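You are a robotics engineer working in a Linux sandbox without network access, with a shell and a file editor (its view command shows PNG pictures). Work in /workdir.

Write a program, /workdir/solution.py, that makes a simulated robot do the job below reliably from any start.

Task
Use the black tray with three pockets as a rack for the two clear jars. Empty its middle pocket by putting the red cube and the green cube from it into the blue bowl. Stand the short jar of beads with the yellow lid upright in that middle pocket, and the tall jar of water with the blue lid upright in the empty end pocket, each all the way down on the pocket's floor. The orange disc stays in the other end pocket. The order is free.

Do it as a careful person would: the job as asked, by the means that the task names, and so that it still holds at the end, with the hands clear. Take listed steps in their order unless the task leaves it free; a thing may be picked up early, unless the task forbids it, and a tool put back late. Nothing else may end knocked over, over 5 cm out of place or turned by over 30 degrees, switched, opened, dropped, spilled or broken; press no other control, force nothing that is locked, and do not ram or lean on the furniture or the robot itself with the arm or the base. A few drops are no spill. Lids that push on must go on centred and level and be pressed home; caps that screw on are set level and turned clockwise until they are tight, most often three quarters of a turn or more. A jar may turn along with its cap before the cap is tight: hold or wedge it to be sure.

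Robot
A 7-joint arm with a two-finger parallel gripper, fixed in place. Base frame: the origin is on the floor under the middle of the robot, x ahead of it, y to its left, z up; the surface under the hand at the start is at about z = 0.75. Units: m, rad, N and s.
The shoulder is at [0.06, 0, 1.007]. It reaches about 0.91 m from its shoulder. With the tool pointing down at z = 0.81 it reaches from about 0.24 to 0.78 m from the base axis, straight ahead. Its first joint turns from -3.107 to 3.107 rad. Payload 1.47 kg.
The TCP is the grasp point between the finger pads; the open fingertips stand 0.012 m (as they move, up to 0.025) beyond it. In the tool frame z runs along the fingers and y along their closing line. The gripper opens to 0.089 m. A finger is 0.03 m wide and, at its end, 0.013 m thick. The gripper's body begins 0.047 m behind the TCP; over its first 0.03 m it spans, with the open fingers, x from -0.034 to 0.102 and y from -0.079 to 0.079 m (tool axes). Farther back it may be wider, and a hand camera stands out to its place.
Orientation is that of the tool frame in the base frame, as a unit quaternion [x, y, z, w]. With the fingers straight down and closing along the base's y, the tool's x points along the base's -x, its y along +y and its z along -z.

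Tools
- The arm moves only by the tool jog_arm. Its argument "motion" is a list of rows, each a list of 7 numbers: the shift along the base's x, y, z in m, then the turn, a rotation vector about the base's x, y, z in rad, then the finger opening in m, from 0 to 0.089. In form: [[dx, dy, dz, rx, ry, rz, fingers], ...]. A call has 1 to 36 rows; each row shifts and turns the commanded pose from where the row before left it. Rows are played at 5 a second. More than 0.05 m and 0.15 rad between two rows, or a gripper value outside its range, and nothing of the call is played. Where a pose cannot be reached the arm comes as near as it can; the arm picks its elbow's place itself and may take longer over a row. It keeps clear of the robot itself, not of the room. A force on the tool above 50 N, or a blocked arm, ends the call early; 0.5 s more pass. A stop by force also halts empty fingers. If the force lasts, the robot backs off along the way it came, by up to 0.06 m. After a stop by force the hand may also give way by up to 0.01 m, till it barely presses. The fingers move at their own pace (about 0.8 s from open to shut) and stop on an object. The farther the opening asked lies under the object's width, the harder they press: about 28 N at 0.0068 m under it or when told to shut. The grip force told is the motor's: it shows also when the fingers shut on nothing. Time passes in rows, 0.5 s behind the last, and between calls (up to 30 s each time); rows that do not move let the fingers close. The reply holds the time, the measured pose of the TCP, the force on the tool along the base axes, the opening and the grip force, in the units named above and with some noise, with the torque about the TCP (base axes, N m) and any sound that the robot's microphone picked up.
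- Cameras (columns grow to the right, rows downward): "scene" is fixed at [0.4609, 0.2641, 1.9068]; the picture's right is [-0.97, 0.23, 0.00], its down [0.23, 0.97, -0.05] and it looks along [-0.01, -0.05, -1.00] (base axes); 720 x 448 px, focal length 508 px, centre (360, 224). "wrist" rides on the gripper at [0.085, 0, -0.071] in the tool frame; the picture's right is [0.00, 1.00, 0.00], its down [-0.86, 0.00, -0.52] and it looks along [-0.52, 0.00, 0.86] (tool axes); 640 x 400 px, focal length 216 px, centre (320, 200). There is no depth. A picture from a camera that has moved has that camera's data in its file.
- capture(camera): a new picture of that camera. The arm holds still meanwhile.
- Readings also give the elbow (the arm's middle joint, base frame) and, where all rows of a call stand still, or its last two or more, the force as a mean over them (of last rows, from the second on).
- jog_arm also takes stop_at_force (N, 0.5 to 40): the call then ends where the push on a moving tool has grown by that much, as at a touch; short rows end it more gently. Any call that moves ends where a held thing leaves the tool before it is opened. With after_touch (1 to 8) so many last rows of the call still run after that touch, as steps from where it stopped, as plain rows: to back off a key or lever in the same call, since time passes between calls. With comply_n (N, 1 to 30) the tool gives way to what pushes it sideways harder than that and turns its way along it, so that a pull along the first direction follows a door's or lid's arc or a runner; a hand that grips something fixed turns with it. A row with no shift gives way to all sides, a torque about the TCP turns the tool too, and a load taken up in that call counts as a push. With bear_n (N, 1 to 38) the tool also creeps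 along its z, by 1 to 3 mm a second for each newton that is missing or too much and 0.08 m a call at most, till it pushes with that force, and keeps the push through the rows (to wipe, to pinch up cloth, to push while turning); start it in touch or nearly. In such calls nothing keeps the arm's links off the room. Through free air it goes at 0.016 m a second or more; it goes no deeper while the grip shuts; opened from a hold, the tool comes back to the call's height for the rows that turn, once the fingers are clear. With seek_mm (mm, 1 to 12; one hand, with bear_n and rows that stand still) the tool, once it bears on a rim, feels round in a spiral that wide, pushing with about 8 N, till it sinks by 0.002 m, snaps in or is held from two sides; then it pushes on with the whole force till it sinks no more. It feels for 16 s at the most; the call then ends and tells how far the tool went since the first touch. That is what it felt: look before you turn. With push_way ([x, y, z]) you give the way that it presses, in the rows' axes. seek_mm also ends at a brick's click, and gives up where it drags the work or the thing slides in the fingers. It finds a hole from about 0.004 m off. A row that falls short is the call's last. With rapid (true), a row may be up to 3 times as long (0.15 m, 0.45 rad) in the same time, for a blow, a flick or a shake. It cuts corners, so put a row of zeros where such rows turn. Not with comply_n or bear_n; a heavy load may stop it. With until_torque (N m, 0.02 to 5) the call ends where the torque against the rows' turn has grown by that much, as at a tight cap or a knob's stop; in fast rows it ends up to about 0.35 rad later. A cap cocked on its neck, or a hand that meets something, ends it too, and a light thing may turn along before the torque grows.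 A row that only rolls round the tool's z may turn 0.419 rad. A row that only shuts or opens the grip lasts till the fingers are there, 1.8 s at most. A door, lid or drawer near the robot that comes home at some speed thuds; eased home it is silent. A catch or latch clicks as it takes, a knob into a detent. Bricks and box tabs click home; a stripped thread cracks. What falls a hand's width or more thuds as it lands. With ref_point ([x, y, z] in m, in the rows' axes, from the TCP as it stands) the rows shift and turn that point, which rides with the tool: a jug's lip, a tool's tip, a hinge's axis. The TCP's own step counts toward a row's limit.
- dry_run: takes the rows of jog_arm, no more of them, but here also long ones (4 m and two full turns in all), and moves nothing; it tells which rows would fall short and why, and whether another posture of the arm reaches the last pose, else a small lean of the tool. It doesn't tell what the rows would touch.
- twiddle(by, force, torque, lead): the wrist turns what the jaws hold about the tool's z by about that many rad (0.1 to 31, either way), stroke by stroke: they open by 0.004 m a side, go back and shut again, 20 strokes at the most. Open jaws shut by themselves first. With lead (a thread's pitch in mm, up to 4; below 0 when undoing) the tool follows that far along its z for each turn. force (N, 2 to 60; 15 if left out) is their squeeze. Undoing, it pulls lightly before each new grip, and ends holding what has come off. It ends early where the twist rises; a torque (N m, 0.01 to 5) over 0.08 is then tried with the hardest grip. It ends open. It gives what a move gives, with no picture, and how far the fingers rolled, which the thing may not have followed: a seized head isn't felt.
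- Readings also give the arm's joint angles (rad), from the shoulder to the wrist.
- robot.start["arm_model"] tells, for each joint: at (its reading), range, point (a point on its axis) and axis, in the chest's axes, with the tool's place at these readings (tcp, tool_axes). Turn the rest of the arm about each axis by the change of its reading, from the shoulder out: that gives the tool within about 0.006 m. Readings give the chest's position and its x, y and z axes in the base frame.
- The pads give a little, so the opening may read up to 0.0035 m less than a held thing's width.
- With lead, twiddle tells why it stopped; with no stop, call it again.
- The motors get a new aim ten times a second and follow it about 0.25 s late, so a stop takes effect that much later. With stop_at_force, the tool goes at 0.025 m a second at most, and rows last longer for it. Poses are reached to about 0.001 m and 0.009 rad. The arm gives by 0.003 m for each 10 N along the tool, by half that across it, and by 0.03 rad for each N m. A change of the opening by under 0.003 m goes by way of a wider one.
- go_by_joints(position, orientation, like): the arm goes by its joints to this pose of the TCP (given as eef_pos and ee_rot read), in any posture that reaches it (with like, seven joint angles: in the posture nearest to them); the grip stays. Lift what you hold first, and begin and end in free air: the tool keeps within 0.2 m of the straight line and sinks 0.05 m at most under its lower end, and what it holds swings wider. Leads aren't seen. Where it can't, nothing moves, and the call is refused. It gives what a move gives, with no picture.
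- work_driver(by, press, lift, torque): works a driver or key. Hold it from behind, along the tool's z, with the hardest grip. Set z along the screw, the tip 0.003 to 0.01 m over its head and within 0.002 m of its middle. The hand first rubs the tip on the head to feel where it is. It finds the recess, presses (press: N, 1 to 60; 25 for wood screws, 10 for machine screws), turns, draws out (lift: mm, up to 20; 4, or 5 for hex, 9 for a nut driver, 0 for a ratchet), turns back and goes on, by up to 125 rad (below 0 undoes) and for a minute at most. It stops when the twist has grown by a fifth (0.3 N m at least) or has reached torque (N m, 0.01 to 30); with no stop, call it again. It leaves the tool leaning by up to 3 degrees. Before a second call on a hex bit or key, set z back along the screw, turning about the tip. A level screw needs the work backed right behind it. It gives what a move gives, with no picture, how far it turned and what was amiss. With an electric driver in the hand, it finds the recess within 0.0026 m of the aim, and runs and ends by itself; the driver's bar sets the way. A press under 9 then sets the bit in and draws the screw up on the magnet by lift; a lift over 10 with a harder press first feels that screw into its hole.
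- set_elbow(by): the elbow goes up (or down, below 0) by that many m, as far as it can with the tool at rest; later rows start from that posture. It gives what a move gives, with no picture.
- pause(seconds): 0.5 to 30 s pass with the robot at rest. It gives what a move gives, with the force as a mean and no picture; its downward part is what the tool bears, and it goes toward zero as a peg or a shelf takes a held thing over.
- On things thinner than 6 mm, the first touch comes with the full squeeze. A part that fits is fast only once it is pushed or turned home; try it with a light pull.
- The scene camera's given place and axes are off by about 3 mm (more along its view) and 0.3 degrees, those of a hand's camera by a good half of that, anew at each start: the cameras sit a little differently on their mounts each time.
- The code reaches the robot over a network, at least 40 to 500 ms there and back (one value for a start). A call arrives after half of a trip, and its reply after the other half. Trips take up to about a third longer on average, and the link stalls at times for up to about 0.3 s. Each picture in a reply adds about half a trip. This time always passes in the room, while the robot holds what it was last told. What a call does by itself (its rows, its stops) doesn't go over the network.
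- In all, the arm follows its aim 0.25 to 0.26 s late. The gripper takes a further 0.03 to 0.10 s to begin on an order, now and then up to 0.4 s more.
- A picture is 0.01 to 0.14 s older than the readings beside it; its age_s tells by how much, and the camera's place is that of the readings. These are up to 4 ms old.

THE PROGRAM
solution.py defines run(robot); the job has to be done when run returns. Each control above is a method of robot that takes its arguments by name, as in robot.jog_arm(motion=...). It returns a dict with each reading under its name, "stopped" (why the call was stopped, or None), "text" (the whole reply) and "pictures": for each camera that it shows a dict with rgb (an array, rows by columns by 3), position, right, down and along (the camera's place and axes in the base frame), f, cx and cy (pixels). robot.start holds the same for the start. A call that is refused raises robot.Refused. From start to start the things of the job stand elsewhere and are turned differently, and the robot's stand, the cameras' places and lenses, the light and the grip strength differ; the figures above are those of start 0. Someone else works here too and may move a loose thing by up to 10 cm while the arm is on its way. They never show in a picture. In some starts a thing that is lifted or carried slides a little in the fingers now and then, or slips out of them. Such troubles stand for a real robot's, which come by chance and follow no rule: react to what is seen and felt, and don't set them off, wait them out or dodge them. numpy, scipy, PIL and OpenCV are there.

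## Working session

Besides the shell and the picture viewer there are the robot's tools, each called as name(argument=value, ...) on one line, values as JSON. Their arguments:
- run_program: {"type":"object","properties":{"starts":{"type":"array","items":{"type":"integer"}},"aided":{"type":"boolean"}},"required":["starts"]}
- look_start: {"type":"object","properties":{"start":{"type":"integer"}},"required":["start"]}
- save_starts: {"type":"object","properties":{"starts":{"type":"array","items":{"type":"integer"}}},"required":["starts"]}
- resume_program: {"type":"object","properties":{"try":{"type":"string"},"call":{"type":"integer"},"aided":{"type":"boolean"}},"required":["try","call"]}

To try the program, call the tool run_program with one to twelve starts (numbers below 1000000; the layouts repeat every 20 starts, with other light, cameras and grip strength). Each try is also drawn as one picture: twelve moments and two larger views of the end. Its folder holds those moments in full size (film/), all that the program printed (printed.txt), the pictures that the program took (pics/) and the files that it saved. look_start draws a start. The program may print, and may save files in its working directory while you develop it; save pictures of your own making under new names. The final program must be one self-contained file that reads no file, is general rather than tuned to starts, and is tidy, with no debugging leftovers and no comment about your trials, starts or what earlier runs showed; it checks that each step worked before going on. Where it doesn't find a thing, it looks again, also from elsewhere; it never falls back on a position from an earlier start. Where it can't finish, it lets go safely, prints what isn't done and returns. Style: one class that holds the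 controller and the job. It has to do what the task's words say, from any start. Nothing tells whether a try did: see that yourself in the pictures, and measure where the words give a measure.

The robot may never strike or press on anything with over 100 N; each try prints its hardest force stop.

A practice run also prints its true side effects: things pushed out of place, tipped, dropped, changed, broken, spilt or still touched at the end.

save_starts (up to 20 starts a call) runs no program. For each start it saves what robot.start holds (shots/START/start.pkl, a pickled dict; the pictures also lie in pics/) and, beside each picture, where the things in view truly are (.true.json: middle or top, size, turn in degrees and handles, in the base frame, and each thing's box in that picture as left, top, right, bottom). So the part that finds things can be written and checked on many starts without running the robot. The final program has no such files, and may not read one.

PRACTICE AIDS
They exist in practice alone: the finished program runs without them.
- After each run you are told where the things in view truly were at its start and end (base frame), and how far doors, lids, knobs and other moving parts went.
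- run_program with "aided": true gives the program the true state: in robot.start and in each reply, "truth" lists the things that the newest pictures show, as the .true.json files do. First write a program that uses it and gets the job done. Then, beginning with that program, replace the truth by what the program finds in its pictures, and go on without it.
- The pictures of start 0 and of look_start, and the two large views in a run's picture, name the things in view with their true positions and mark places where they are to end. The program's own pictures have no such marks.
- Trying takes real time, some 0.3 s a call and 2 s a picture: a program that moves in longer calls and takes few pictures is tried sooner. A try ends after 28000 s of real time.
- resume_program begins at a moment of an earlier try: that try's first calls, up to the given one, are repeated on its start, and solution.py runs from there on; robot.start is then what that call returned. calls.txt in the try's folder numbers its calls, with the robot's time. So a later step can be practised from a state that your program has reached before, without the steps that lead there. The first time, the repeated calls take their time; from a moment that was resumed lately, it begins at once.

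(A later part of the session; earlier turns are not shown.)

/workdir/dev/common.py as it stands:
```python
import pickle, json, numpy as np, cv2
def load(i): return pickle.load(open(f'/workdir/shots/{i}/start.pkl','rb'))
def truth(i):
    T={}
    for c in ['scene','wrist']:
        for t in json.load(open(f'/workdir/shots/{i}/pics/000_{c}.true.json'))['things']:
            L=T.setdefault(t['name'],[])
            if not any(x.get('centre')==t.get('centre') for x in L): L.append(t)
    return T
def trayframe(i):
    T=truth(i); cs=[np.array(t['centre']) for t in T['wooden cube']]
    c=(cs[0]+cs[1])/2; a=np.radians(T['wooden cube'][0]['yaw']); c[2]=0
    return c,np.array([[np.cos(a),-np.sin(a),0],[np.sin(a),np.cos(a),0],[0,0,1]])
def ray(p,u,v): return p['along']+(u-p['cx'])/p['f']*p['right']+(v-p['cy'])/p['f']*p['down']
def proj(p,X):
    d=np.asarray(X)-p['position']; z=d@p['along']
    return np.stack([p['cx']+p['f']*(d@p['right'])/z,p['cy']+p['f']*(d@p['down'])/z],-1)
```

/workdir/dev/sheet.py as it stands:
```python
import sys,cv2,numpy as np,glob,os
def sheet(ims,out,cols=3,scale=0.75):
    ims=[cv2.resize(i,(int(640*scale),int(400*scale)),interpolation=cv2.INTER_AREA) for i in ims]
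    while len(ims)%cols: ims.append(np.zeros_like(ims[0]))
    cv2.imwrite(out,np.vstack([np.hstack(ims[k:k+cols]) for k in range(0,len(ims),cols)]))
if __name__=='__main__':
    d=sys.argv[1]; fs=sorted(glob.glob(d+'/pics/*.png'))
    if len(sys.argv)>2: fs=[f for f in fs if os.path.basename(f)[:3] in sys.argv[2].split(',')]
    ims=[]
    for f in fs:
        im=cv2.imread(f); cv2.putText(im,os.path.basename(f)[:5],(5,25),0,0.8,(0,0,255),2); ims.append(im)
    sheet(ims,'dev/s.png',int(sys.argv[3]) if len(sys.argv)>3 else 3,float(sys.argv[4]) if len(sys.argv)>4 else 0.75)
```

```bash
cd /workdir
cat > solution.py <<'E'
import numpy as np, pickle
from scipy.spatial.transform import Rotation as Rot
UP=np.array([0,0,1.])
def orient(yaw, tilt):
    r=np.array([np.cos(yaw),np.sin(yaw),0])
    z=np.sin(tilt)*r-np.cos(tilt)*UP; x=np.cos(tilt)*r+np.sin(tilt)*UP
    return Rot.from_matrix(np.column_stack([x,np.cross(z,x),z]))
def wrap(a): return (a+np.pi)%(2*np.pi)-np.pi
SH=np.array([.06,0,1.007])
def stretch(p,R):
    z=R.as_matrix()[:,2]; d=p-0.247*z-SH; a=d@z; return np.hypot(a,np.linalg.norm(d-a*z)-0.076)
def lean_for(p,yaw,m=0.02):
    L=np.radians(np.arange(0,61,2.5)); s=np.array([stretch(p,orient(yaw,l)) for l in L])
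    ok=s<0.6487-m
    return L[np.argmax(ok)] if ok.any() else L[np.argmin(s)]
def az(p): return np.arctan2(p[1],p[0]-.06)
class J:
    def __init__(s,robot):
        s.r=robot; s.last=robot.start; s.g=0.089; s.log=[]; s.T={}
        s.p=np.array(s.last['eef_pos']); s.R=Rot.from_quat(s.last['ee_rot']); s.note(robot.start)
    def note(s,rep):
        N={}
        for t in rep['truth']: N.setdefault(t['name'],[]).append(t)
        for n,L in N.items():
            if n in('sample bowl','bead jar','water jar','black sorting tray') and n in s.T:
                d=np.array(L[0]['centre'])-s.T[n][0]['centre']
                if np.linalg.norm(d)>0.004 and n!=getattr(s,'held',''): print('  MOVED',n,d.round(3),'yaw',L[0]['yaw']-s.T[n][0]['yaw'],'t',s.last['time_s'],'tcp-obj',(s.p-s.T[n][0]['centre']).round(3))
            s.T[n]=L
    def go(s,p,R=None,v=0.04,tag='',**k):
        R=s.R if R is None else R; p=np.array(p,float)
        d=p-s.p; w=(R*s.R.inv()).as_rotvec()
        n=int(max(1,np.ceil(1.3*np.linalg.norm(d)/v),np.ceil(1.3*np.linalg.norm(w)/0.14)))
        f=np.minimum(np.minimum(np.arange(n)+1,n-np.arange(n)),max(1,n//4+1)).astype(float); f/=f.sum()
        while f.max()*np.linalg.norm(d)>0.049 or f.max()*np.linalg.norm(w)>0.149: n+=1; f=np.ones(n)/n
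        for i in range(0,n,36):
            s.last=s.r.jog_arm(motion=[[*(d*a),*(w*a),s.g] for a in f[i:i+36]],**k)
            if s.last['stopped']: break
        m=np.array(s.last['eef_pos']); Rm=Rot.from_quat(s.last['ee_rot'])
        if s.last['stopped']: s.p=m; s.R=R if np.linalg.norm(w)<1e-6 else Rm
        else: s.p,s.R=p,R
        extra=[k for k in s.last if k not in ('stopped','text','time_s','eef_pos','ee_rot','contact_force','moment','finger_gap','grip_force','joint angles','elbow',"joints allow a turn about the tool's z of",'chest position','chest axes','truth','pictures')]
        print('go',tag,np.round(p,3),'err',np.round((m-p)*1000,1),'rot',np.round((Rm*R.inv()).magnitude(),4),s.last['stopped'],np.round(s.last['joint angles'],2).tolist(),s.last['time_s'],s.last['contact_force'],s.last['finger_gap'],s.last['grip_force'],[(e,s.last[e]) for e in extra if not e.startswith('stopped')])
    def grip(s,g):
        s.g=g; s.last=s.r.jog_arm(motion=[[0,0,0,0,0,0,g]]); print('grip',g,s.last['finger_gap'],s.last['grip_force'],s.last['time_s'])
    def cap(s,tag,c='wrist'):
        r=s.r.capture(camera=c); s.note(r)
        s.log.append(dict(tag=tag,cam=c,pic=r['pictures'][c],truth=r['truth'],T=dict(s.T),read={k:v for k,v in s.last.items() if k not in('pictures','truth','text')}))
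        if getattr(s,'held','') in s.T:
            t=s.T[s.held][0]; print('  held',(Rot.from_quat(s.last['ee_rot']).inv().apply(np.array(t['centre'])-s.last['eef_pos'])*1000).round(1),'tilt',t['tilt'])
    def C(s,n): return np.array(s.T[n][0]['centre'])
    def view(s,pt,yaw,lean,h):
        R=orient(yaw,lean); a=R.apply([-0.52,0,0.855]); cam=pt-a*h; return cam-R.apply([0.085,0,-0.071]),R
    def tray(s):
        t=s.T['sorting tray middle compartment'][0]; c=np.array(t['top']); y=np.radians(t['yaw'])+np.pi/2
        if abs(wrap(y-az(c)))>np.pi/2: y+=np.pi
        return c,y
    def travel(s,p,R,z=0.95,tag=''):
        if s.p[2]<z-0.005: s.go([*s.p[:2],z],tag='up')
        s.go([*p[:2],max(z,p[2])],R,tag=tag)
        if p[2]<z: s.go(p,tag='down')
    def run(s):
        cs=[np.array(t['centre']) for t in s.T['wooden cube']]; c=(cs[0]+cs[1])/2
        s.T.setdefault('sorting tray middle compartment',[dict(top=[c[0],c[1],.753],yaw=s.T['wooden cube'][0]['yaw'])])
        j=s.last['joint angles']; turn=-j[6]
        for k in range(2): s.go(s.p,s.R*Rot.from_rotvec([0,0,turn/2]))
        s.cap('survey','scene')
        c,y=s.tray()
        for dy,l,h in((0,0.5,0.27),(0.9,0.2,0.26),(-0.9,0.2,0.26)):
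            s.go(*s.view(c,y+dy,l,h+0.04),tag='cal'); s.cap('cal')
        for n in range(2):
            c,y=s.tray(); R=orient(y,0)
            s.g=0.036; s.travel(c+[0,0,0.14],R); s.cap('cube_hover')
            for _ in range(3):
                c,y=s.tray(); R=orient(y,0)
                cube=min((np.array(t['centre']) for t in s.T['wooden cube']),key=lambda q:np.linalg.norm(q-c))
                s.go([*cube[:2],0.82],R); s.cap('cube_pre')
                if np.linalg.norm(s.tray()[0]-c)<0.003: break
            s.go([*cube[:2],0.785],stop_at_force=6); s.grip(0); s.go([*cube[:2],0.9]); s.cap('cube_up')
            b=s.C('sample bowl'); yb=az(b); rel=np.array([b[0],b[1],0.79]); l=lean_for(rel,yb)
            s.travel(rel+[0,0,0.13]-0.06*np.array([np.cos(yb),np.sin(yb),0]),orient(yb,max(l,0.3)),z=0.92); s.cap('bowl_hover')
            for _ in range(3):
                b=s.C('sample bowl'); yb=az(b); rel=np.array([b[0],b[1],0.79]); l=lean_for(rel,yb); R=orient(yb,l)
                rel=rel-R.apply([0,0,0.01])*[1,1,0]+R.apply([0,0.015*(2*n-1),0])
                s.go(rel+[0,0,0.05],R); s.cap('bowl_pre')
                if np.linalg.norm(s.C('sample bowl')-b)<0.005: break
            s.go(rel,stop_at_force=4); s.grip(0.04); s.go(s.p+[0,0,0.05]); s.g=0.089
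            s.go(rel+[0,0,0.13]-0.06*np.array([np.cos(yb),np.sin(yb),0]),orient(yb,max(l,0.3))); s.cap('bowl_after')
        for name,zg,top,pocket in(('bead jar',0.815,0.846,'sorting tray middle compartment'),('water jar',0.872,0.901,'sorting tray right compartment')):
            s.cap('prejar','scene')
            b=s.C(name); b[2]=zg; yb=az(b); l=lean_for(b,yb); R=orient(yb,l)
            s.travel(b-R.apply([0,0,0.14]),R,z=0.97); s.cap('jar_hover')
            for _ in range(3):
                b=s.C(name); b[2]=zg; yb=az(b); l=lean_for(b,yb); R=orient(yb,l)
                s.go(b-R.apply([0,0,0.07]),R); s.cap('jar_pre')
                if np.linalg.norm(s.C(name)[:2]-b[:2])<0.003: break
            s.go(b,stop_at_force=5); s.cap('jar_at'); s.grip(0); s.held=name; s.cap('jar_grip')
            s.go(b+[0,0,0.06],v=0.025); s.cap('jar_up')
            c,y=s.tray(); R=orient(y,l); pk=np.array(s.T[pocket][0]['top']); out=np.array([np.cos(y),np.sin(y),0])
            zc=zg+(0.06 if name=='bead jar' else 0.115)
            s.go([*s.p[:2],zc],v=0.025)
            s.go([*(pk-0.1*out)[:2],zc],R,v=0.03); s.cap('tray_hover')
            for _ in range(3):
                c,y=s.tray(); R=orient(y,l); pk=np.array(s.T[pocket][0]['top'])
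                s.go([*pk[:2],zc],R); s.go([*pk[:2],zg+0.045]); s.cap('tray_pre')
                if np.linalg.norm(s.tray()[0]-c)<0.003: break
            off=s.C(name)-pk; s.go(s.p-off*[1,1,0],tag='fix')
            s.go([*s.p[:2],zg-0.005],stop_at_force=5); s.cap('jar_down'); s.grip(0.074); s.held=''
            s.go(s.p-s.R.apply([0,0,0.07])); s.g=0.089; s.go(s.p+[0,0,0.08]); s.cap('jar_after')
        s.cap('end','scene')
def run(robot):
    j=J(robot)
    try: j.run()
    finally: pickle.dump(j.log,open('log.pkl','wb'))
E
cp solution.py dev/aided1.py; df -h /workdir | tail -1
```

```text
/dev/vda        252G  1.5G   80G   2% /
```

run_program(starts=[1,2,4], aided=true)

```text
start 1: the program ran to its end; ended at 108 s after 99 calls; force stops 0; side effects: none; picture: runs/004_start1/film.png
truly, at the start (base frame, m): wooden cube middle [0.313, 0.383, 0.766], turned -45.0 degrees; sample bowl middle [0.472, 0.684, 0.773], turned 139.0 degrees; wooden cube middle [0.281, 0.352, 0.766], turned -45.0 degrees; bead jar middle [0.122, 0.443, 0.796], turned 105.0 degrees; sorting tray middle compartment top [0.297, 0.368, 0.753], turned -45.0 degrees; water jar middle [0.617, 0.095, 0.824], turned 117.0 degrees; sorting tray right compartment top [0.349, 0.315, 0.753], turned -45.0 degrees; water jar lid middle [0.617, 0.095, 0.894], turned 117.0 degrees; black sorting tray middle [0.297, 0.368, 0.766], turned -45.0 degrees; trainer mains plug middle [0.535, 0.455, 0.795], turned -45.0 degrees; disc piece middle [0.245, 0.42, 0.756], turned -45.0 degrees; left latch lever middle [0.775, 0.103, 0.822], turned to -0.0 degrees (shut 0.0, open 110.0); left latch loop middle [0.775, 0.103, 0.809], turned to 0.0 degrees (shut 0.0, open 170.0);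 bead jar lid middle [0.122, 0.443, 0.839], turned 105.0 degrees; sponge middle [0.424, 0.537, 0.766]
truly, at the end (base frame, m): wooden cube middle [0.464, 0.7, 0.769], turned -34.0 degrees; sample bowl middle [0.467, 0.687, 0.773], turned 139.0 degrees; wooden cube middle [0.481, 0.68, 0.772], turned 58.0 degrees; bead jar middle [0.297, 0.369, 0.8], turned 67.0 degrees; water jar middle [0.348, 0.316, 0.828], turned 150.0 degrees; water jar lid middle [0.348, 0.316, 0.898], turned 150.0 degrees; bead jar lid middle [0.297, 0.369, 0.843], turned 67.0 degrees; black sorting tray middle [0.297, 0.368, 0.766], turned -45.0 degrees; disc piece middle [0.245, 0.42, 0.756], turned -45.0 degrees; trainer mains plug middle [0.535, 0.455, 0.795], turned -45.0 degrees; sponge middle [0.424, 0.537, 0.766]
truly, parts that move: left latch lever turns from 0 (shut) to 110 (open) degrees: -0 at the start, -0 to -0 on the way, -0 at the end; left latch loop turns from 0 (shut) to 170 (open) degrees: 0 at the start, 0 to 0 on the way, 0 at the end; plant leaves turns from -30 (shut) to 30 (open) degrees: -1 at the start, -1 to -1 on the way, -1 at the end; ribbon cable turns from -70 (shut) to 70 (open) degrees: 0 at the start, 0 to 0 on the way, 0 at the end; ribbon cable turns from -70 (shut) to 70 (open) degrees: 0 at the start, 0 to 0 on the way, 0 at the end
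l got [1.03, 0.14, -0.03, 2.35, 0.0, 0.65, 0.21] 78.9 [0.5, 0.4, 0.3] 0.0591 27.6 []
  held [ 0.1 -0.2 17.2] tilt 0
grip 0.074 0.0738 0.1 80.1
go  [0.297 0.369 0.888] err [-0.7 -0.1 -0.7] rot 0.006 None [1.02, -0.0, -0.02, 2.29, 0.0, 0.85, 0.22] 81.3 [1.0, -0.2, 0.5] 0.0738 0.1 []
go  [0.297 0.369 0.968] err [-1.1  0.8 -0.4] rot 0.006 None [1.0, -0.1, -0.0, 2.15, 0.0, 1.09, 0.22] 82.4 [-0.1, 0.5, -0.2] 0.0886 0.0 []
go  [0.617 0.095 1.012] err [ 0.7 -0.1  0.5] rot 0.0072 None [0.53, 0.34, -0.44, 1.51, 0.14, 1.33, -0.09] 86.0 [-0.4, 0.5, 0.3] 0.0886 0.2 []
go  [0.617 0.095 0.942] err [-0.1 -0.2 -0.1] rot 0.0072 None [0.53, 0.37, -0.42, 1.67, 0.16, 1.14, -0.1] 87.2 [0.3, -0.3, -0.1] 0.0886 0.0 []
go  [0.617 0.095 0.872] err [-1.2  1.5  0. ] rot 0.0057 None [0.52, 0.44, -0.39, 1.77, 0.2, 0.97, -0.13] 90.7 [-0.6, 0.3, -0.3] 0.0886 0.1 []
grip 0 0.0603 28.5 92.4
  held [ 1.2  0.2 48.4] tilt 0
go  [0.617 0.095 0.932] err [-0.2 -0.1 -1.5] rot 0.0021 None [0.51, 0.37, -0.4, 1.7, 0.16, 1.1, -0.11] 93.9 [-0.8, -0.4, -3.4] 0.0603 28.0 []
  held [ 1.1  0.1 48.5] tilt 0
go  [0.617 0.095 0.987] err [ 0.6 -1.2 -0.7] rot 0.0021 None [0.5, 0.33, -0.4, 1.58, 0.14, 1.25, -0.09] 95.1 [-0.5, 0.7, -4.1] 0.0603 27.5 []
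go  [0.278 0.244 0.987] err [-0.3 -0.5  0.2] rot 0.0065 None [0.9, -0.5, -0.05, 2.45, -0.03, 1.19, 0.09] 99.1 [-0.5, 1.2, -3.0] 0.0595 26.2 []
  held [ 1.7 -0.2 55.2] tilt 0
go  [0.349 0.315 0.987] err [-0.4 -0.3 -0.6] rot 0.0037 None [0.9, -0.15, -0.06, 2.15, -0.01, 1.14, 0.05] 100.5 [-0.2, 0.5, -3.8] 0.0595 26.7 []
go  [0.349 0.315 0.917] err [ 1.1 -1.2 -1.1] rot 0.0037 None [0.88, -0.08, -0.06, 2.28, -0.01, 0.94, 0.04] 101.7 [0.0, -0.1, -3.9] 0.0595 27.0 []
  held [ 1.5 -0.3 54.9] tilt 0
go fix [0.347 0.315 0.917] err [ 0.6 -0.3 -0.9] rot 0.0037 None [0.89, -0.08, -0.05, 2.28, -0.01, 0.94, 0.05] 102.5 [-0.4, -0.6, -3.2] 0.0595 26.6 []
go  [0.347 0.315 0.867] err [ 0.4 -0.3 16.3] rot 0.0054 stopped in row 2: the force on the tool changed by as much as was asked; the commanded pose now lies on the row's line, as far along as the tool got [0.88, -0.03, -0.05, 2.33, -0.0, 0.84, 0.04] 104.8 [-0.5, 0.6, -2.5] 0.0595 26.7 []
  held [ 1.6 -0.5 55.3] tilt 0
grip 0.074 0.0735 0.1 105.8
go  [0.347 0.315 0.953] err [-0.2  0.3  1.3] rot 0.0037 None [0.87, -0.13, -0.04, 2.22, -0.01, 1.05, 0.05] 107.0 [-0.4, -0.3, -0.7] 0.0735 0.1 []
go  [0.347 0.315 1.033] err [-0.6  1.5 -0.5] rot 0.0031 None [0.86, -0.18, -0.02, 2.04, -0.0, 1.28, 0.05] 108.2 [-0.5, -1.0, 0.0] 0.0886 0.0 []

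start 2: the program ran to its end; ended at 140 s after 99 calls; force stops 0; side effects: none; picture: runs/004_start2/film.png
truly, at the start (base frame, m): wooden cube middle [0.277, -0.489, 0.766], turned -135.0 degrees; sample bowl middle [0.61, -0.663, 0.773], turned 11.0 degrees; wooden cube middle [0.246, -0.458, 0.766], turned -135.0 degrees; bead jar middle [0.497, -0.173, 0.796], turned -175.0 degrees; sorting tray middle compartment top [0.262, -0.474, 0.753], turned -135.0 degrees; water jar middle [0.052, -0.713, 0.824], turned 121.0 degrees; sorting tray right compartment top [0.209, -0.526, 0.753], turned -135.0 degrees; bead jar lid middle [0.497, -0.173, 0.839], turned -175.0 degrees; disc piece middle [0.314, -0.422, 0.756], turned -135.0 degrees; black sorting tray middle [0.262, -0.474, 0.766], turned -135.0 degrees
truly, at the end (base frame, m): wooden cube middle [0.628, -0.642, 0.769], turned -136.0 degrees; sample bowl middle [0.617, -0.654, 0.773], turned 16.0 degrees; wooden cube middle [0.609, -0.662, 0.769], turned -145.0 degrees; bead jar middle [0.263, -0.475, 0.8], turned 162.0 degrees; water jar middle [0.208, -0.527, 0.828], turned 167.0 degrees; water jar lid middle [0.208, -0.527, 0.898], turned 167.0 degrees; bead jar lid middle [0.263, -0.475, 0.843], turned 162.0 degrees; black sorting tray middle [0.262, -0.474, 0.766], turned -135.0 degrees; disc piece middle [0.314, -0.422, 0.756], turned -135.0 degrees; trainer mains plug middle [0.349, -0.711, 0.795], turned -135.0 degrees; sponge middle [0.431, -0.601, 0.766]
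truly, parts that move: top right parts cabinet drawer slides from 0 (shut) to 125 (open) mm: 0 at the start, 0 to 0 on the way, 0 at the end; middle right parts cabinet drawer slides from 0 (shut) to 125 (open) mm: 0 at the start, 0 to 0 on the way, 0 at the end; bottom right parts cabinet drawer slides from 0 (shut) to 125 (open) mm: 0 at the start, 0 to 0 on the way, 0 at the end; middle middle parts cabinet drawer slides from 0 (shut) to 125 (open) mm: 0 at the start, 0 to 0 on the way, 0 at the end; bottom middle parts cabinet drawer slides from 0 (shut) to 125 (open) mm: 0 at the start, 0 to 0 on the way, 0 at the end; top middle parts cabinet drawer slides from 0 (shut) to 125 (open) mm: 0 at the start, 0 to 0 on the way, 0 at the end; left latch lever turns from 0 (shut) to 110 (open) degrees: -0 at the start, -0 to -0 on the way, -0 at the end; ribbon cable turns from -70 (shut) to 70 (open) degrees: 0 at the start, 0 to 0 on the way, 0 at the end
] 101.1 [-0.6, 0.2, 0.6] 0.0598 27.5 []
  held [ 1.9  0.2 18.3] tilt 0
grip 0.074 0.0741 0.0 103.1
go  [ 0.262 -0.474  0.889] err [0.2 0.1 0.6] rot 0.0042 None [0.97, -0.48, -2.01, 1.96, -0.51, 1.02, -0.02] 104.5 [0.2, 0.0, 0.6] 0.0741 0.0 []
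go  [ 0.262 -0.474  0.969] err [0.8 0.9 1. ] rot 0.0042 None [0.88, -0.37, -1.9, 1.84, -0.38, 1.2, -0.11] 105.9 [0.2, 0.5, -0.2] 0.0891 0.0 []
go  [ 0.052 -0.701  1.011] err [-0.4  2.1 -1.5] rot 0.0026 None [1.42, -1.06, -2.4, 0.39, -0.65, 1.7, 0.12] 109.9 [0.0, 0.5, 0.2] 0.0891 0.1 []
go  [ 0.052 -0.707  0.942] err [ 0.2  3.1 -0.4] rot 0.003 None [1.2, -1.01, -2.24, 0.83, -0.75, 1.45, 0.26] 111.7 [-0.6, 0.2, 0.1] 0.0891 0.2 []
go  [ 0.052 -0.713  0.872] err [-0.8  2.8 -0.7] rot 0.0026 None [1.16, -1.08, -2.25, 0.94, -0.8, 1.31, 0.3] 115.7 [0.4, 1.0, -0.2] 0.0891 0.0 []
grip 0 0.0618 28.1 118.0
  held [-1.3  0.1 48. ] tilt 0
go  [ 0.052 -0.713  0.932] err [ 0.9  2.6 -0.7] rot 0.0029 None [1.22, -1.06, -2.23, 0.78, -0.78, 1.46, 0.25] 120.0 [0.0, 0.2, -3.7] 0.0618 27.9 []
  held [-1.5 -0.1 48.3] tilt 0
go  [ 0.052 -0.713  0.987] err [-0.6  4.2 -1.1] rot 0.0093 None [1.37, -1.21, -1.68, 0.36, -1.36, 1.78, 0.18] 122.7 [0.1, 0.5, -3.6] 0.0618 27.8 []
go  [ 0.138 -0.455  0.987] err [ 0.   3.6 -0.4] rot 0.0038 None [0.44, -1.3, -1.13, 2.01, -1.15, 1.75, 0.2] 125.9 [1.1, -0.2, -4.3] 0.0618 28.2 []
  held [-1.3  0.4 48.7] tilt 0
go  [ 0.209 -0.526  0.987] err [-0.4  2.6 -1.3] rot 0.0047 None [0.77, -1.22, -1.29, 1.69, -1.2, 1.71, 0.19] 127.9 [-0.7, -0.4, -2.7] 0.0618 27.8 []
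go  [ 0.209 -0.526  0.917] err [-0.1  3.1  0. ] rot 0.003 None [0.73, -1.31, -1.38, 1.81, -1.29, 1.61, 0.22] 130.0 [-1.0, 0.3, -3.5] 0.0618 27.9 []
  held [-1.1  0.  48.1] tilt 0
go fix [ 0.207 -0.527  0.917] err [-0.6  2.8  0.8] rot 0.003 None [0.72, -1.31, -1.38, 1.8, -1.29, 1.61, 0.21] 131.4 [-0.1, -0.1, -3.4] 0.0618 28.4 []
go  [ 0.207 -0.527  0.867] err [0.2 1.7 9. ] rot 0.0049 stopped in row 2: the force on the tool changed by as much as was asked; the commanded pose now lies on the row's line, as far along as the tool got [0.72, -1.36, -1.44, 1.84, -1.35, 1.55, 0.22] 134.4 [-0.7, 0.4, -1.0] 0.0618 28.3 []
  held [-1.5  0.  48. ] tilt 0
grip 0.074 0.0735 0.0 136.7
go  [ 0.203 -0.521  0.946] err [ 0.8  0.8 -1.5] rot 0.003 None [0.72, -1.28, -1.33, 1.78, -1.25, 1.65, 0.2] 138.1 [0.3, -0.6, 0.4] 0.0735 0.0 []
go  [ 0.203 -0.521  1.026] err [-0.6  1.4 -2. ] rot 0.003 None [0.77, -1.17, -1.24, 1.62, -1.15, 1.77, 0.16] 139.5 [-0.6, 0.1, 0.9] 0.0884 0.0 []

start 4: the program ran to its end; ended at 120 s after 99 calls; force stops 0; side effects: none; picture: runs/004_start4/film.png
truly, at the start (base frame, m): wooden cube middle [0.56, 0.277, 0.766], turned -45.0 degrees; sample bowl middle [0.594, 0.673, 0.773], turned -104.0 degrees; wooden cube middle [0.529, 0.246, 0.766], turned -45.0 degrees; bead jar middle [0.204, 0.552, 0.796], turned 34.0 degrees; sorting tray middle compartment top [0.544, 0.262, 0.753], turned -45.0 degrees; water jar middle [0.881, 0.006, 0.824], turned 75.0 degrees; sorting tray right compartment top [0.596, 0.209, 0.753], turned -45.0 degrees; disc piece middle [0.493, 0.314, 0.756], turned -45.0 degrees; black sorting tray middle [0.544, 0.262, 0.766], turned -45.0 degrees
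truly, at the end (base frame, m): wooden cube middle [0.569, 0.682, 0.769], turned -34.0 degrees; sample bowl middle [0.582, 0.673, 0.773], turned -104.0 degrees; wooden cube middle [0.58, 0.269, 0.766], turned -51.0 degrees; bead jar middle [0.518, 0.25, 0.805], turned -18.0 degrees; water jar middle [0.596, 0.208, 0.828], turned 119.0 degrees; water jar lid middle [0.596, 0.208, 0.898], turned 119.0 degrees; bead jar lid middle [0.492, 0.235, 0.835], turned -18.0 degrees; black sorting tray middle [0.544, 0.261, 0.766], turned -45.0 degrees; disc piece middle [0.492, 0.314, 0.756], turned -45.0 degrees; trainer mains plug middle [0.782, 0.35, 0.795], turned -45.0 degrees; sponge middle [0.672, 0.432, 0.766]
truly, parts that move: spray bottle trigger turns from 0 (shut) to 20 (open) degrees: -0 at the start, -0 to -0 on the way, -0 at the end; middle middle parts cabinet drawer slides from 0 (shut) to 125 (open) mm: 0 at the start, 0 to 0 on the way, 0 at the end; bottom middle parts cabinet drawer slides from 0 (shut) to 125 (open) mm: 0 at the start, 0 to 0 on the way, 0 at the end; middle right parts cabinet drawer slides from 0 (shut) to 125 (open) mm: 0 at the start, 0 to 0 on the way, 0 at the end; bottom right parts cabinet drawer slides from 0 (shut) to 125 (open) mm: 0 at the start, 0 to 0 on the way, 0 at the end; middle left parts cabinet drawer slides from 0 (shut) to 125 (open) mm: 0 at the start, 0 to 0 on the way, 0 at the end; bottom left parts cabinet drawer slides from 0 (shut) to 125 (open) mm: 0 at the start, 0 to 0 on the way, 0 at the end; left latch lever turns from 0 (shut) to 110 (open) degrees: -0 at the start, -0 to -0 on the way, -0 at the end
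ilt 0
grip 0.074 0.0741 0.0 87.7
go  [0.545 0.261 0.914] err [-1.1  0.4  0.2] rot 0.0021 None [1.04, 0.37, -0.62, 1.79, 0.24, 1.05, -0.46] 88.9 [0.6, 0.1, -0.8] 0.0741 0.0 []
go  [0.545 0.261 0.994] err [-0.5  0.2 -1. ] rot 0.0021 None [1.03, 0.3, -0.62, 1.64, 0.18, 1.25, -0.42] 90.1 [-0.5, -0.6, -1.0] 0.0888 0.0 []
  MOVED bead jar [-0.027 -0.012 -0.02 ] yaw -21.0 t 90.1 tcp-obj [-0.    -0.001  0.169]
go  [0.806 0.005 0.99 ] err [-0.6  0.2  0.3] rot 0.0011 None [0.5, 0.69, -0.7, 1.37, 0.65, 0.69, -0.35] 93.5 [-0.3, 0.1, -0.4] 0.0888 0.0 []
go  [0.843 0.006 0.931] err [-1.8 -1.6  0.6] rot 0.0034 None [0.39, 0.88, -0.62, 1.21, 0.7, 0.66, -0.35] 95.0 [-0.2, -0.4, -1.2] 0.0888 0.0 []
go  [0.881 0.006 0.872] err [-1.7 -0.5  0.4] rot 0.0011 None [0.28, 1.12, -0.56, 0.92, 0.7, 0.67, -0.29] 98.5 [-1.0, -0.6, -0.4] 0.0888 0.1 []
grip 0 0.06 27.9 100.5
  held [-24.5  -0.5  41.3] tilt 0
go  [0.881 0.006 0.932] err [-1.5 -1.2 -1.4] rot 0.004 None [0.26, 1.06, -0.58, 0.86, 0.65, 0.79, -0.24] 102.1 [0.7, -0.5, -4.6] 0.0597 27.6 []
  held [-23.7  -0.2  40.1] tilt 0
go  [0.881 0.006 0.987] err [-2.2 -1.3 -1.7] rot 0.0054 None [0.22, 1.05, -0.59, 0.7, 0.6, 0.93, -0.19] 103.5 [0.2, 0.2, -4.8] 0.0597 27.6 []
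go  [0.525 0.138 0.987] err [-2.   0.1  0. ] rot 0.0051 None [0.74, -0.28, -0.51, 2.44, 0.33, 0.49, -0.82] 107.5 [-0.4, 0.9, -2.7] 0.0597 28.0 []
  held [-24.3  -0.6  41.4] tilt 0
go  [0.596 0.209 0.987] err [-1.4 -0.1  0.3] rot 0.0042 None [0.83, 0.05, -0.51, 2.13, 0.54, 0.52, -0.87] 109.8 [-0.7, -1.3, -3.6] 0.0597 27.4 []
go  [0.596 0.209 0.917] err [-0.6  0.8  0.6] rot 0.0062 None [0.78, 0.18, -0.44, 2.17, 0.82, 0.4, -1.11] 111.8 [0.0, -0.4, -3.5] 0.0597 27.4 []
  held [-24.9  -0.5  41.8] tilt 0
go fix [0.596 0.207 0.917] err [-1.5  0.5  0.7] rot 0.0057 None [0.78, 0.17, -0.44, 2.17, 0.82, 0.4, -1.12] 112.7 [-0.5, -0.1, -3.2] 0.0597 28.1 []
go  [0.596 0.207 0.867] err [-1.  -0.1  9.3] rot 0.0062 stopped in row 2: the force on the tool changed by as much as was asked; the commanded pose now lies on the row's line, as far along as the tool got [0.72, 0.26, -0.36, 2.17, 1.02, 0.34, -1.29] 115.5 [-0.2, -0.3, -2.6] 0.0597 28.1 []
  held [-24.5  -0.2  41.6] tilt 0
grip 0.074 0.0739 0.1 116.7
go  [0.568 0.18  0.935] err [-0.7  0.5 -1. ] rot 0.0067 None [0.75, 0.02, -0.44, 2.3, 0.7, 0.39, -1.06] 118.0 [-0.3, -0.9, 0.6] 0.0739 0.0 []
go  [0.568 0.18  1.015] err [-0.3  0.8  0.4] rot 0.0067 None [0.71, -0.11, -0.42, 2.21, 0.4, 0.57, -0.78] 119.3 [-0.2, 0.1, -0.3] 0.0885 0.1 []
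```

```bash
cd /workdir; cut -c1-330 runs/004_start4/printed.txt | sed -n 6,42p | sed -E 's/\[(-?[0-9.]+, ){6}-?[0-9.]+\]//; s/; the commanded pose.*tool got//'; grep -H MOVED runs/004*/printed.txt; grep -hE "^go" runs/004_start2/printed.txt | sed -n 1,18p | cut -c1-140
```

```text
go  [0.544 0.262 0.95 ] err [ 0.4  0.1 -0.2] rot 0.0021 None  17.9 [0.2, -0.2, -1.2] 0.0364 0.1 []
go down [0.544 0.262 0.893] err [ 0.2 -0.9 -0.3] rot 0.0005 None  19.1 [0.4, 1.0, 0.4] 0.0364 0.0 []
go  [0.56  0.277 0.82 ] err [ 0.8 -0.4  2.1] rot 0.0024 None  20.4 [0.5, 0.4, 0.5] 0.0364 0.1 []
go  [0.56  0.277 0.785] err [ 0.2 -0.5  0.6] rot 0.0021 None  22.6 [0.2, 0.2, -0.2] 0.0364 0.0 []
grip 0 0.0252 28.0 23.6
go  [0.56  0.277 0.9  ] err [-0.2 -0.8 -0.3] rot 0.0014 None  25.0 [0.3, -0.6, -0.3] 0.0252 27.5 []
go up [0.56  0.277 0.92 ] err [-0.2 -0.2 -1.1] rot 0.0014 None  26.0 [-0.4, -0.7, 0.0] 0.0252 28.1 []
go  [0.557 0.626 0.92 ] err [-0.3  0.9 -0.4] rot 0.0044 None  29.0 [-0.6, -0.3, 0.2] 0.0252 27.8 []
go  [0.577 0.676 0.84 ] err [-0.8  0.7 -0.1] rot 0.0044 None  30.6 [0.5, -0.8, 0.3] 0.0252 28.0 []
go  [0.577 0.676 0.79 ] err [-0.3  0.4  0.4] rot 0.002 None  33.3 [0.9, -0.2, 0.9] 0.0252 27.7 []
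grip 0.04 0.0402 0.1 34.5
go  [0.577 0.676 0.84 ] err [-0.6  0.7  0.4] rot 0.0044 None  35.7 [0.2, 0.7, -0.1] 0.0402 0.1 []
go  [0.54  0.629 0.92 ] err [-1.4 -0.8 -0.6] rot 0.004 None  37.1 [-0.5, 0.3, 0.5] 0.0886 0.0 []
  MOVED sample bowl [-0.008  0.004  0.   ] yaw 0.0 t 37.1 tcp-obj [-0.054 -0.044  0.147]
go up [0.54  0.629 0.95 ] err [-0.6  0.2  0.6] rot 0.0033 None  38.6 [0.0, 0.7, -0.7] 0.0362 0.2 []
go  [0.544 0.262 0.95 ] err [-0.3 -1.   0.4] rot 0.0037 None  41.6 [-0.3, -0.7, 0.7] 0.0362 0.1 []
go down [0.544 0.262 0.893] err [ 0.4 -0.5  0.2] rot 0.0021 None  42.6 [0.1, 0.2, 1.0] 0.0362 0.0 []
go  [0.529 0.246 0.82 ] err [-0.7 -1.1 -0.1] rot 0.0021 None  44.0 [0.2, 0.4, 0.2] 0.0362 0.0 []
go  [0.529 0.246 0.785] err [-1.  -1.3  0.3] rot 0.0021 None  46.3 [-0.4, -0.3, 0.1] 0.0362 0.1 []
grip 0 0.0 20.7 47.7
go  [0.529 0.246 0.9  ] err [-1.7  0.3 -0.3] rot 0.0021 None  49.1 [0.2, 0.3, 0.5] 0.0 20.6 []
go up [0.529 0.246 0.92 ] err [-1.1 -0.9  0.2] rot 0.0021 None  50.1 [0.5, 0.8, 0.4] 0.0 21.1 []
go  [0.549 0.63  0.92 ] err [-0.8  0.8  1. ] rot 0.002 None  53.3 [0.0, 0.0, -1.0] 0.0 20.9 []
go  [0.593 0.662 0.84 ] err [ 0.3  0.8 -0.2] rot 0.0023 None  54.9 [0.5, 0.0, 0.3] 0.0 20.2 []
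go  [0.593 0.662 0.79 ] err [0.7 0.4 0.4] rot 0.002 None  57.6 [-1.1, 0.4, 0.3] 0.0 20.9 []
grip 0.04 0.0395 0.1 59.0
go  [0.593 0.662 0.84 ] err [-0.2  0.1 -0.3] rot 0.002 None  60.2 [-0.3, -0.3, -0.9] 0.0398 0.2 []
go  [0.556 0.614 0.92 ] err [ 0.3 -0.5 -0.2] rot 0.005 None  61.6 [0.1, 0.7, -0.3] 0.0888 0.0 []
  MOVED sample bowl [-0.004 -0.004  0.   ] yaw 0.0 t 61.6 tcp-obj [-0.03  -0.063  0.147]
go up [0.556 0.614 0.97 ] err [-0.3  0.4 -0.5] rot 0.0025 None  63.1 [0.4, 0.9, -0.1] 0.0888 0.0 []
go  [0.204 0.552 0.97 ] err [ 0.6 -0.3  0.7] rot 0.0047 None  66.1 [-0.3, 0.3, 0.8] 0.0888 0.1 []
go down [0.204 0.552 0.955] err [ 0.4  0.  -0.1] rot 0.0024 None  67.0 [-0.3, 0.6, 0.0] 0.0888 0.0 []
go  [0.204 0.552 0.885] err [0.2 0.3 0.5] rot 0.0014 None  68.8 [-0.6, -0.2, 0.7] 0.0888 0.0 []
go  [0.204 0.552 0.815] err [ 0.4 -0.2 -0.1] rot 0.0024 None  72.3 [1.0, -0.2, 0.1] 0.0888 0.0 []
grip 0 0.0583 27.5 74.4
  held [ 0.1 -0.4 19.3] tilt 0
go  [0.204 0.552 0.875] err [ 0.4 -0.1  0.4] rot 0.0024 None  76.0 [-0.4, 0.0, -1.5] 0.0583 27.4 []
runs/004_start1/printed.txt:  MOVED sample bowl [-0.005  0.003  0.   ] yaw 0.0 t 34.8 tcp-obj [-0.046 -0.047  0.147]
runs/004_start2/printed.txt:  MOVED sample bowl [0.007 0.009 0.   ] yaw 5.0 t 43.3 tcp-obj [-0.032  0.062  0.147]
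runs/004_start4/printed.txt:  MOVED sample bowl [-0.008  0.004  0.   ] yaw 0.0 t 37.1 tcp-obj [-0.054 -0.044  0.147]
runs/004_start4/printed.txt:  MOVED sample bowl [-0.004 -0.004  0.   ] yaw 0.0 t 61.6 tcp-obj [-0.03  -0.063  0.147]
runs/004_start4/printed.txt:  MOVED bead jar [-0.027 -0.012 -0.02 ] yaw -21.0 t 90.1 tcp-obj [-0.    -0.001  0.169]
go  [ 0.372 -0.251  1.121] err [-0.2  0.2  0. ] rot 0.0032 None [-0.52, -0.25, -0.14, 1.86, -0.04, 1.53, 1.26] 3.1 [0.3, 0.1, -0.1] 0.0889 0
go  [ 0.372 -0.251  1.121] err [ 0.3 -0.2  0.8] rot 0.003 None [-0.38, -0.26, -0.25, 1.85, -0.07, 1.54, 0.05] 6.3 [0.1, -0.7, -0.4] 0.0889 0
go cal [ 0.244 -0.456  0.96 ] err [ 0.1 -1.1 -0.6] rot 0.0012 None [-0.41, -0.24, -0.82, 2.43, 0.1, 0.43, -0.55] 9.7 [1.4, 0.0, -0.2] 0.0889
go cal [ 0.295 -0.47   0.949] err [ 0.9 -0.1 -0.1] rot 0.0034 None [-0.32, 0.26, -0.94, 1.9, 0.47, 1.08, -1.57] 12.9 [0.8, 0.2, 0.2] 0.0889 
go cal [ 0.258 -0.507  0.949] err [ 0.  -0.1  0.3] rot 0.0027 None [0.02, 0.46, -1.33, 1.96, 0.45, 0.92, 0.19] 17.5 [0.7, -0.4, -0.1] 0.0889
go  [ 0.262 -0.474  0.95 ] err [-0.4 -0.6  0.5] rot 0.0037 None [-0.18, 0.33, -1.1, 1.88, 0.32, 1.13, -0.62] 20.5 [0.6, 0.9, -0.3] 0.0356 0.
go down [ 0.262 -0.474  0.893] err [ 0.2 -0.7  0. ] rot 0.0031 None [-0.25, 0.41, -1.02, 1.96, 0.42, 1.0, -0.67] 21.7 [0.0, -0.4, -0.4] 0.03
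go  [ 0.277 -0.489  0.82 ] err [-0.5 -0.9  0.3] rot 0.0037 None [-0.37, 0.6, -0.88, 1.93, 0.59, 0.9, -0.76] 23.5 [0.3, 0.1, 0.6] 0.0356 0.0 
go  [ 0.277 -0.489  0.785] err [-0.7  0.1  0.2] rot 0.0042 None [-0.41, 0.65, -0.82, 1.94, 0.65, 0.83, -0.8] 26.2 [-0.6, 0.8, 0.2] 0.0356 0.
go  [ 0.277 -0.489  0.9  ] err [ 0.2 -0.4  1.7] rot 0.0037 None [-0.29, 0.47, -1.0, 1.86, 0.45, 1.06, -0.68] 28.9 [-0.7, 0.2, 0.4] 0.0249 27
go up [ 0.277 -0.489  0.92 ] err [ 0.7 -0.2  1.4] rot 0.0046 None [-0.27, 0.44, -1.01, 1.84, 0.42, 1.1, -0.65] 30.4 [-0.7, 0.2, 0.2] 0.0249 
go  [ 0.572 -0.617  0.92 ] err [-0.5  0.   0.9] rot 0.0069 None [-0.6, 0.89, -0.26, 1.23, 1.8, 0.0, -1.58] 33.5 [0.3, 0.0, 0.1] 0.0245 27.9 
go  [ 0.616 -0.647  0.84 ] err [-0.2 -0.8  0.8] rot 0.0053 None [-0.61, 1.29, -0.35, 0.84, 1.52, 0.02, -1.15] 35.5 [-0.4, 0.0, 0.1] 0.0245 2
go  [ 0.616 -0.647  0.79 ] err [-0.5  0.5  0.7] rot 0.0036 None [-0.64, 1.42, -0.3, 0.71, 1.56, -0.01, -1.21] 38.8 [0.4, -0.3, 0.0] 0.0245 2
go  [ 0.616 -0.647  0.84 ] err [-0.2 -0.1  0.5] rot 0.0036 None [-0.61, 1.28, -0.34, 0.85, 1.49, 0.02, -1.14] 41.5 [0.0, 0.5, -0.3] 0.0399 0
go  [ 0.578 -0.601  0.92 ] err [-0.7 -0.4  0.6] rot 0.0038 None [-0.58, 0.87, -0.25, 1.24, 1.94, -0.03, -1.72] 43.3 [-0.2, -0.2, 0.6] 0.0885
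go up [ 0.578 -0.601  0.95 ] err [-0.2 -0.6  1.4] rot 0.0023 None [-0.61, 0.81, -0.18, 1.31, 1.59, -0.06, -1.4] 45.2 [0.8, 0.8, 0.0] 0.0355 
go  [ 0.262 -0.474  0.95 ] err [-0.3 -1.   0.1] rot 0.0031 None [-0.24, 0.31, -1.03, 1.87, 0.29, 1.13, -0.6] 48.6 [0.4, -0.2, 0.5] 0.0355 0.
```

```bash
cd /workdir; cat > dev/logsheet.py <<'E'
import sys,pickle,cv2
sys.path.insert(0,'/workdir/dev')
from sheet import sheet
L=pickle.load(open(sys.argv[1]+'/log.pkl','rb'))
idx=[int(x) for x in sys.argv[2].split(',')] if len(sys.argv)>2 else range(len(L))
ims=[]
for i in idx:
    im=L[i]['pic']['rgb'][...,::-1].copy(); cv2.putText(im,f"{i} {L[i].get('tag','')}",(5,25),0,0.9,(0,0,255),2); ims.append(im)
sheet(ims,'/workdir/dev/s.png',int(sys.argv[3]) if len(sys.argv)>3 else 3,float(sys.argv[4]) if len(sys.argv)>4 else 0.6)
E
python3 dev/logsheet.py runs/004_start4 7,8,9,10,11,12,13,15,21 3 0.65
python3 - <<'E'
import pickle
L=pickle.load(open('/workdir/runs/004_start4/log.pkl','rb'))
for i,l in enumerate(L[:22]): print(i,l['tag'],[(t['centre'],t['yaw']) for t in l['truth'] if t['name'] in('wooden cube','sample bowl')])
E
```

```text
0 survey [([0.56, 0.277, 0.766], -45.0), ([0.594, 0.673, 0.773], -104.0), ([0.529, 0.246, 0.766], -45.0)]
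1 cal [([0.56, 0.277, 0.766], -45.0), ([0.594, 0.673, 0.773], -104.0), ([0.529, 0.246, 0.766], -45.0)]
2 cal [([0.56, 0.277, 0.766], -45.0), ([0.594, 0.673, 0.773], -104.0), ([0.529, 0.246, 0.766], -45.0)]
3 cal [([0.56, 0.277, 0.766], -45.0), ([0.594, 0.673, 0.773], -104.0), ([0.529, 0.246, 0.766], -45.0)]
4 cube_hover [([0.56, 0.277, 0.766], -45.0), ([0.594, 0.673, 0.773], -104.0), ([0.529, 0.246, 0.766], -45.0)]
5 cube_pre [([0.56, 0.277, 0.766], -45.0), ([0.594, 0.673, 0.773], -104.0), ([0.529, 0.246, 0.766], -45.0)]
6 cube_up [([0.56, 0.276, 0.88], -45.0), ([0.594, 0.673, 0.773], -104.0), ([0.529, 0.246, 0.766], -45.0)]
7 bowl_hover [([0.566, 0.639, 0.909], -39.0), ([0.594, 0.673, 0.773], -104.0), ([0.529, 0.246, 0.766], -45.0)]
8 bowl_pre [([0.586, 0.689, 0.829], -38.0), ([0.594, 0.673, 0.773], -104.0), ([0.529, 0.246, 0.766], -45.0)]
9 bowl_after [([0.573, 0.684, 0.769], -39.0), ([0.586, 0.677, 0.773], -104.0), ([0.529, 0.246, 0.766], -45.0)]
10 cube_hover [([0.573, 0.684, 0.769], -39.0), ([0.586, 0.677, 0.773], -104.0), ([0.529, 0.246, 0.766], -45.0)]
11 cube_pre [([0.573, 0.684, 0.769], -39.0), ([0.586, 0.677, 0.773], -104.0), ([0.575, 0.264, 0.766], -42.0)]
12 cube_up [([0.573, 0.684, 0.769], -39.0), ([0.586, 0.677, 0.773], -104.0), ([0.575, 0.264, 0.766], -42.0)]
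13 bowl_hover [([0.573, 0.684, 0.769], -39.0), ([0.586, 0.677, 0.773], -104.0), ([0.575, 0.264, 0.766], -42.0)]
14 bowl_pre [([0.573, 0.684, 0.769], -39.0), ([0.586, 0.677, 0.773], -104.0), ([0.575, 0.264, 0.766], -42.0)]
15 bowl_after [([0.569, 0.682, 0.769], -34.0), ([0.582, 0.673, 0.773], -104.0), ([0.575, 0.264, 0.766], -42.0)]
16 prejar [([0.569, 0.682, 0.769], -34.0), ([0.582, 0.673, 0.773], -104.0), ([0.575, 0.264, 0.766], -42.0)]
17 jar_hover [([0.569, 0.682, 0.769], -34.0), ([0.582, 0.673, 0.773], -104.0), ([0.575, 0.264, 0.766], -42.0)]
18 jar_pre [([0.569, 0.682, 0.769], -34.0), ([0.582, 0.673, 0.773], -104.0), ([0.575, 0.264, 0.766], -42.0)]
19 jar_at [([0.569, 0.682, 0.769], -34.0), ([0.582, 0.673, 0.773], -104.0), ([0.575, 0.264, 0.766], -42.0)]
20 jar_grip [([0.569, 0.682, 0.769], -34.0), ([0.582, 0.673, 0.773], -104.0), ([0.575, 0.264, 0.766], -42.0)]
21 jar_up [([0.569, 0.682, 0.769], -34.0), ([0.582, 0.673, 0.773], -104.0), ([0.575, 0.264, 0.766], -42.0)]
```

View /workdir/dev/s.png

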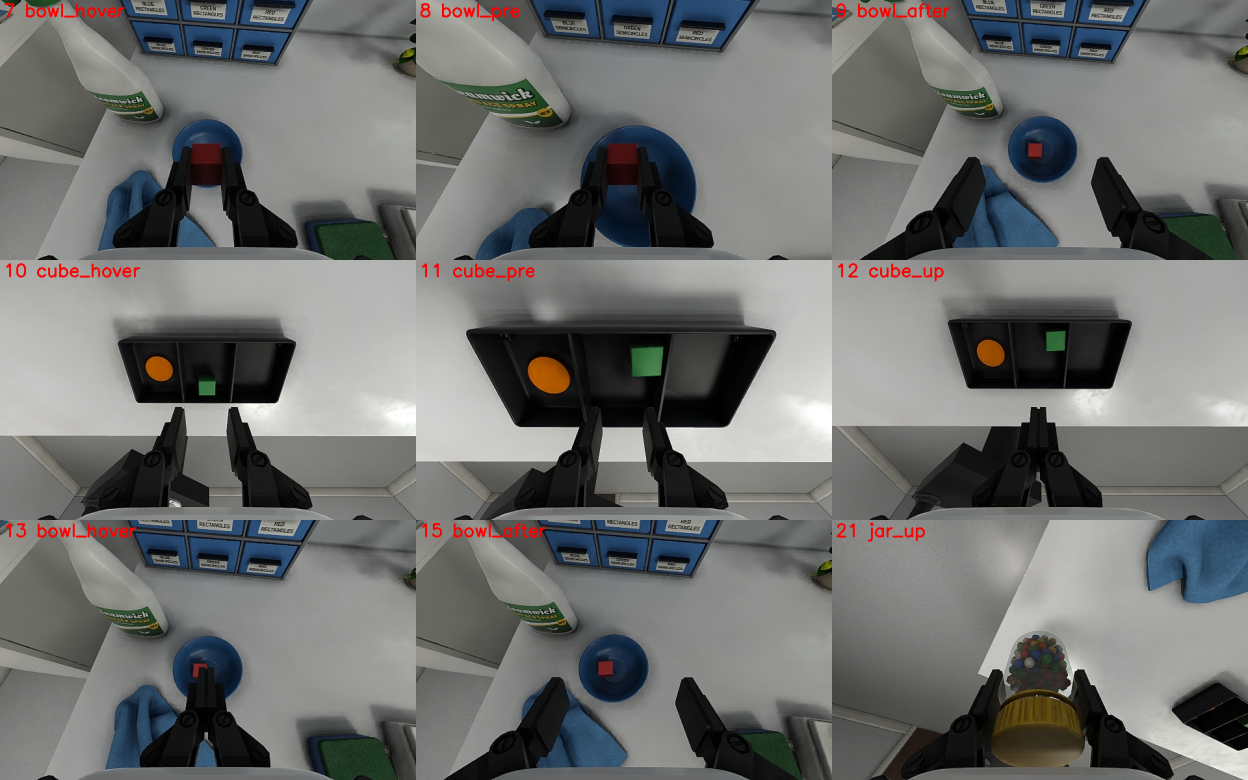

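```bash
cd /workdir
python3 - <<'E'
s=open('/workdir/solution.py').read()
s=s.replace("UP=np.array([0,0,1.])","UP=np.array([0,0,1.])\nimport builtins\nLOG=open('log.txt','w')\ndef print(*a):\n    builtins.print(*a,file=LOG,flush=True)\n")
s=s.replace("""            s.T[n]=L
""","""            if n=='wooden cube' and n in s.T:
                for t in L:
                    d=min(np.linalg.norm(np.array(t['centre'])-u['centre']) for u in s.T[n])
                    if d>0.004 and t['centre'][2]<0.7675 and len(s.T[n])==2: print('  MOVED cube',t['centre'],t['yaw'],[u['centre'] for u in s.T[n]],'t',s.last['time_s'],s.p.round(3))
            s.T[n]=L
""")
s=s.replace("if np.linalg.norm(s.tray()[0]-c)<0.003: break\n            s.go([*cube[:2],0.785]","if min(np.linalg.norm(np.array(t['centre'])-cube) for t in s.T['wooden cube'])<0.003: break\n            s.go([*cube[:2],0.785]")
s=s.replace("rel=rel-R.apply([0,0,0.01])*[1,1,0]+R.apply([0,0.015*(2*n-1),0])","rel=rel-R.apply([0,0,0.01])*[1,1,0]+np.array([np.cos(yb),np.sin(yb),0])*0.013*(1-2*n)+UP*0.018*np.sin(l)")
s=s.replace("s.grip(0.04)","s.grip(0.034)")
s=s.replace("s.cap('prejar','scene')","s.cap('prejar','scene'); r=s.r.set_elbow(by=0.1); print('elbow',r['joint angles'],r['time_s'],r['eef_pos'],r['stopped'])")
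s=s.replace("c,y=s.tray(); R=orient(y,0)\n            s.g=0.036;","c,y=s.tray(); R=orient(y,0); r=s.r.set_elbow(by=0.1); print('elbow',r['joint angles'],r['time_s'],r['eef_pos'],r['stopped'])\n            s.g=0.036;")
s=s.replace("0.872,0.901","0.868,0.901")
s=s.replace("        s.cap('end','scene')","            if s.T[name][0]['tilt']>10: break\n        s.cap('end','scene')")
s=s.replace("    finally: pickle","    except Exception as e: print('EXC',repr(e))\n    finally: pickle")
open('/workdir/solution.py','w').write(s)
E
cp solution.py dev/aided2.py
```

```text
(no output)
```

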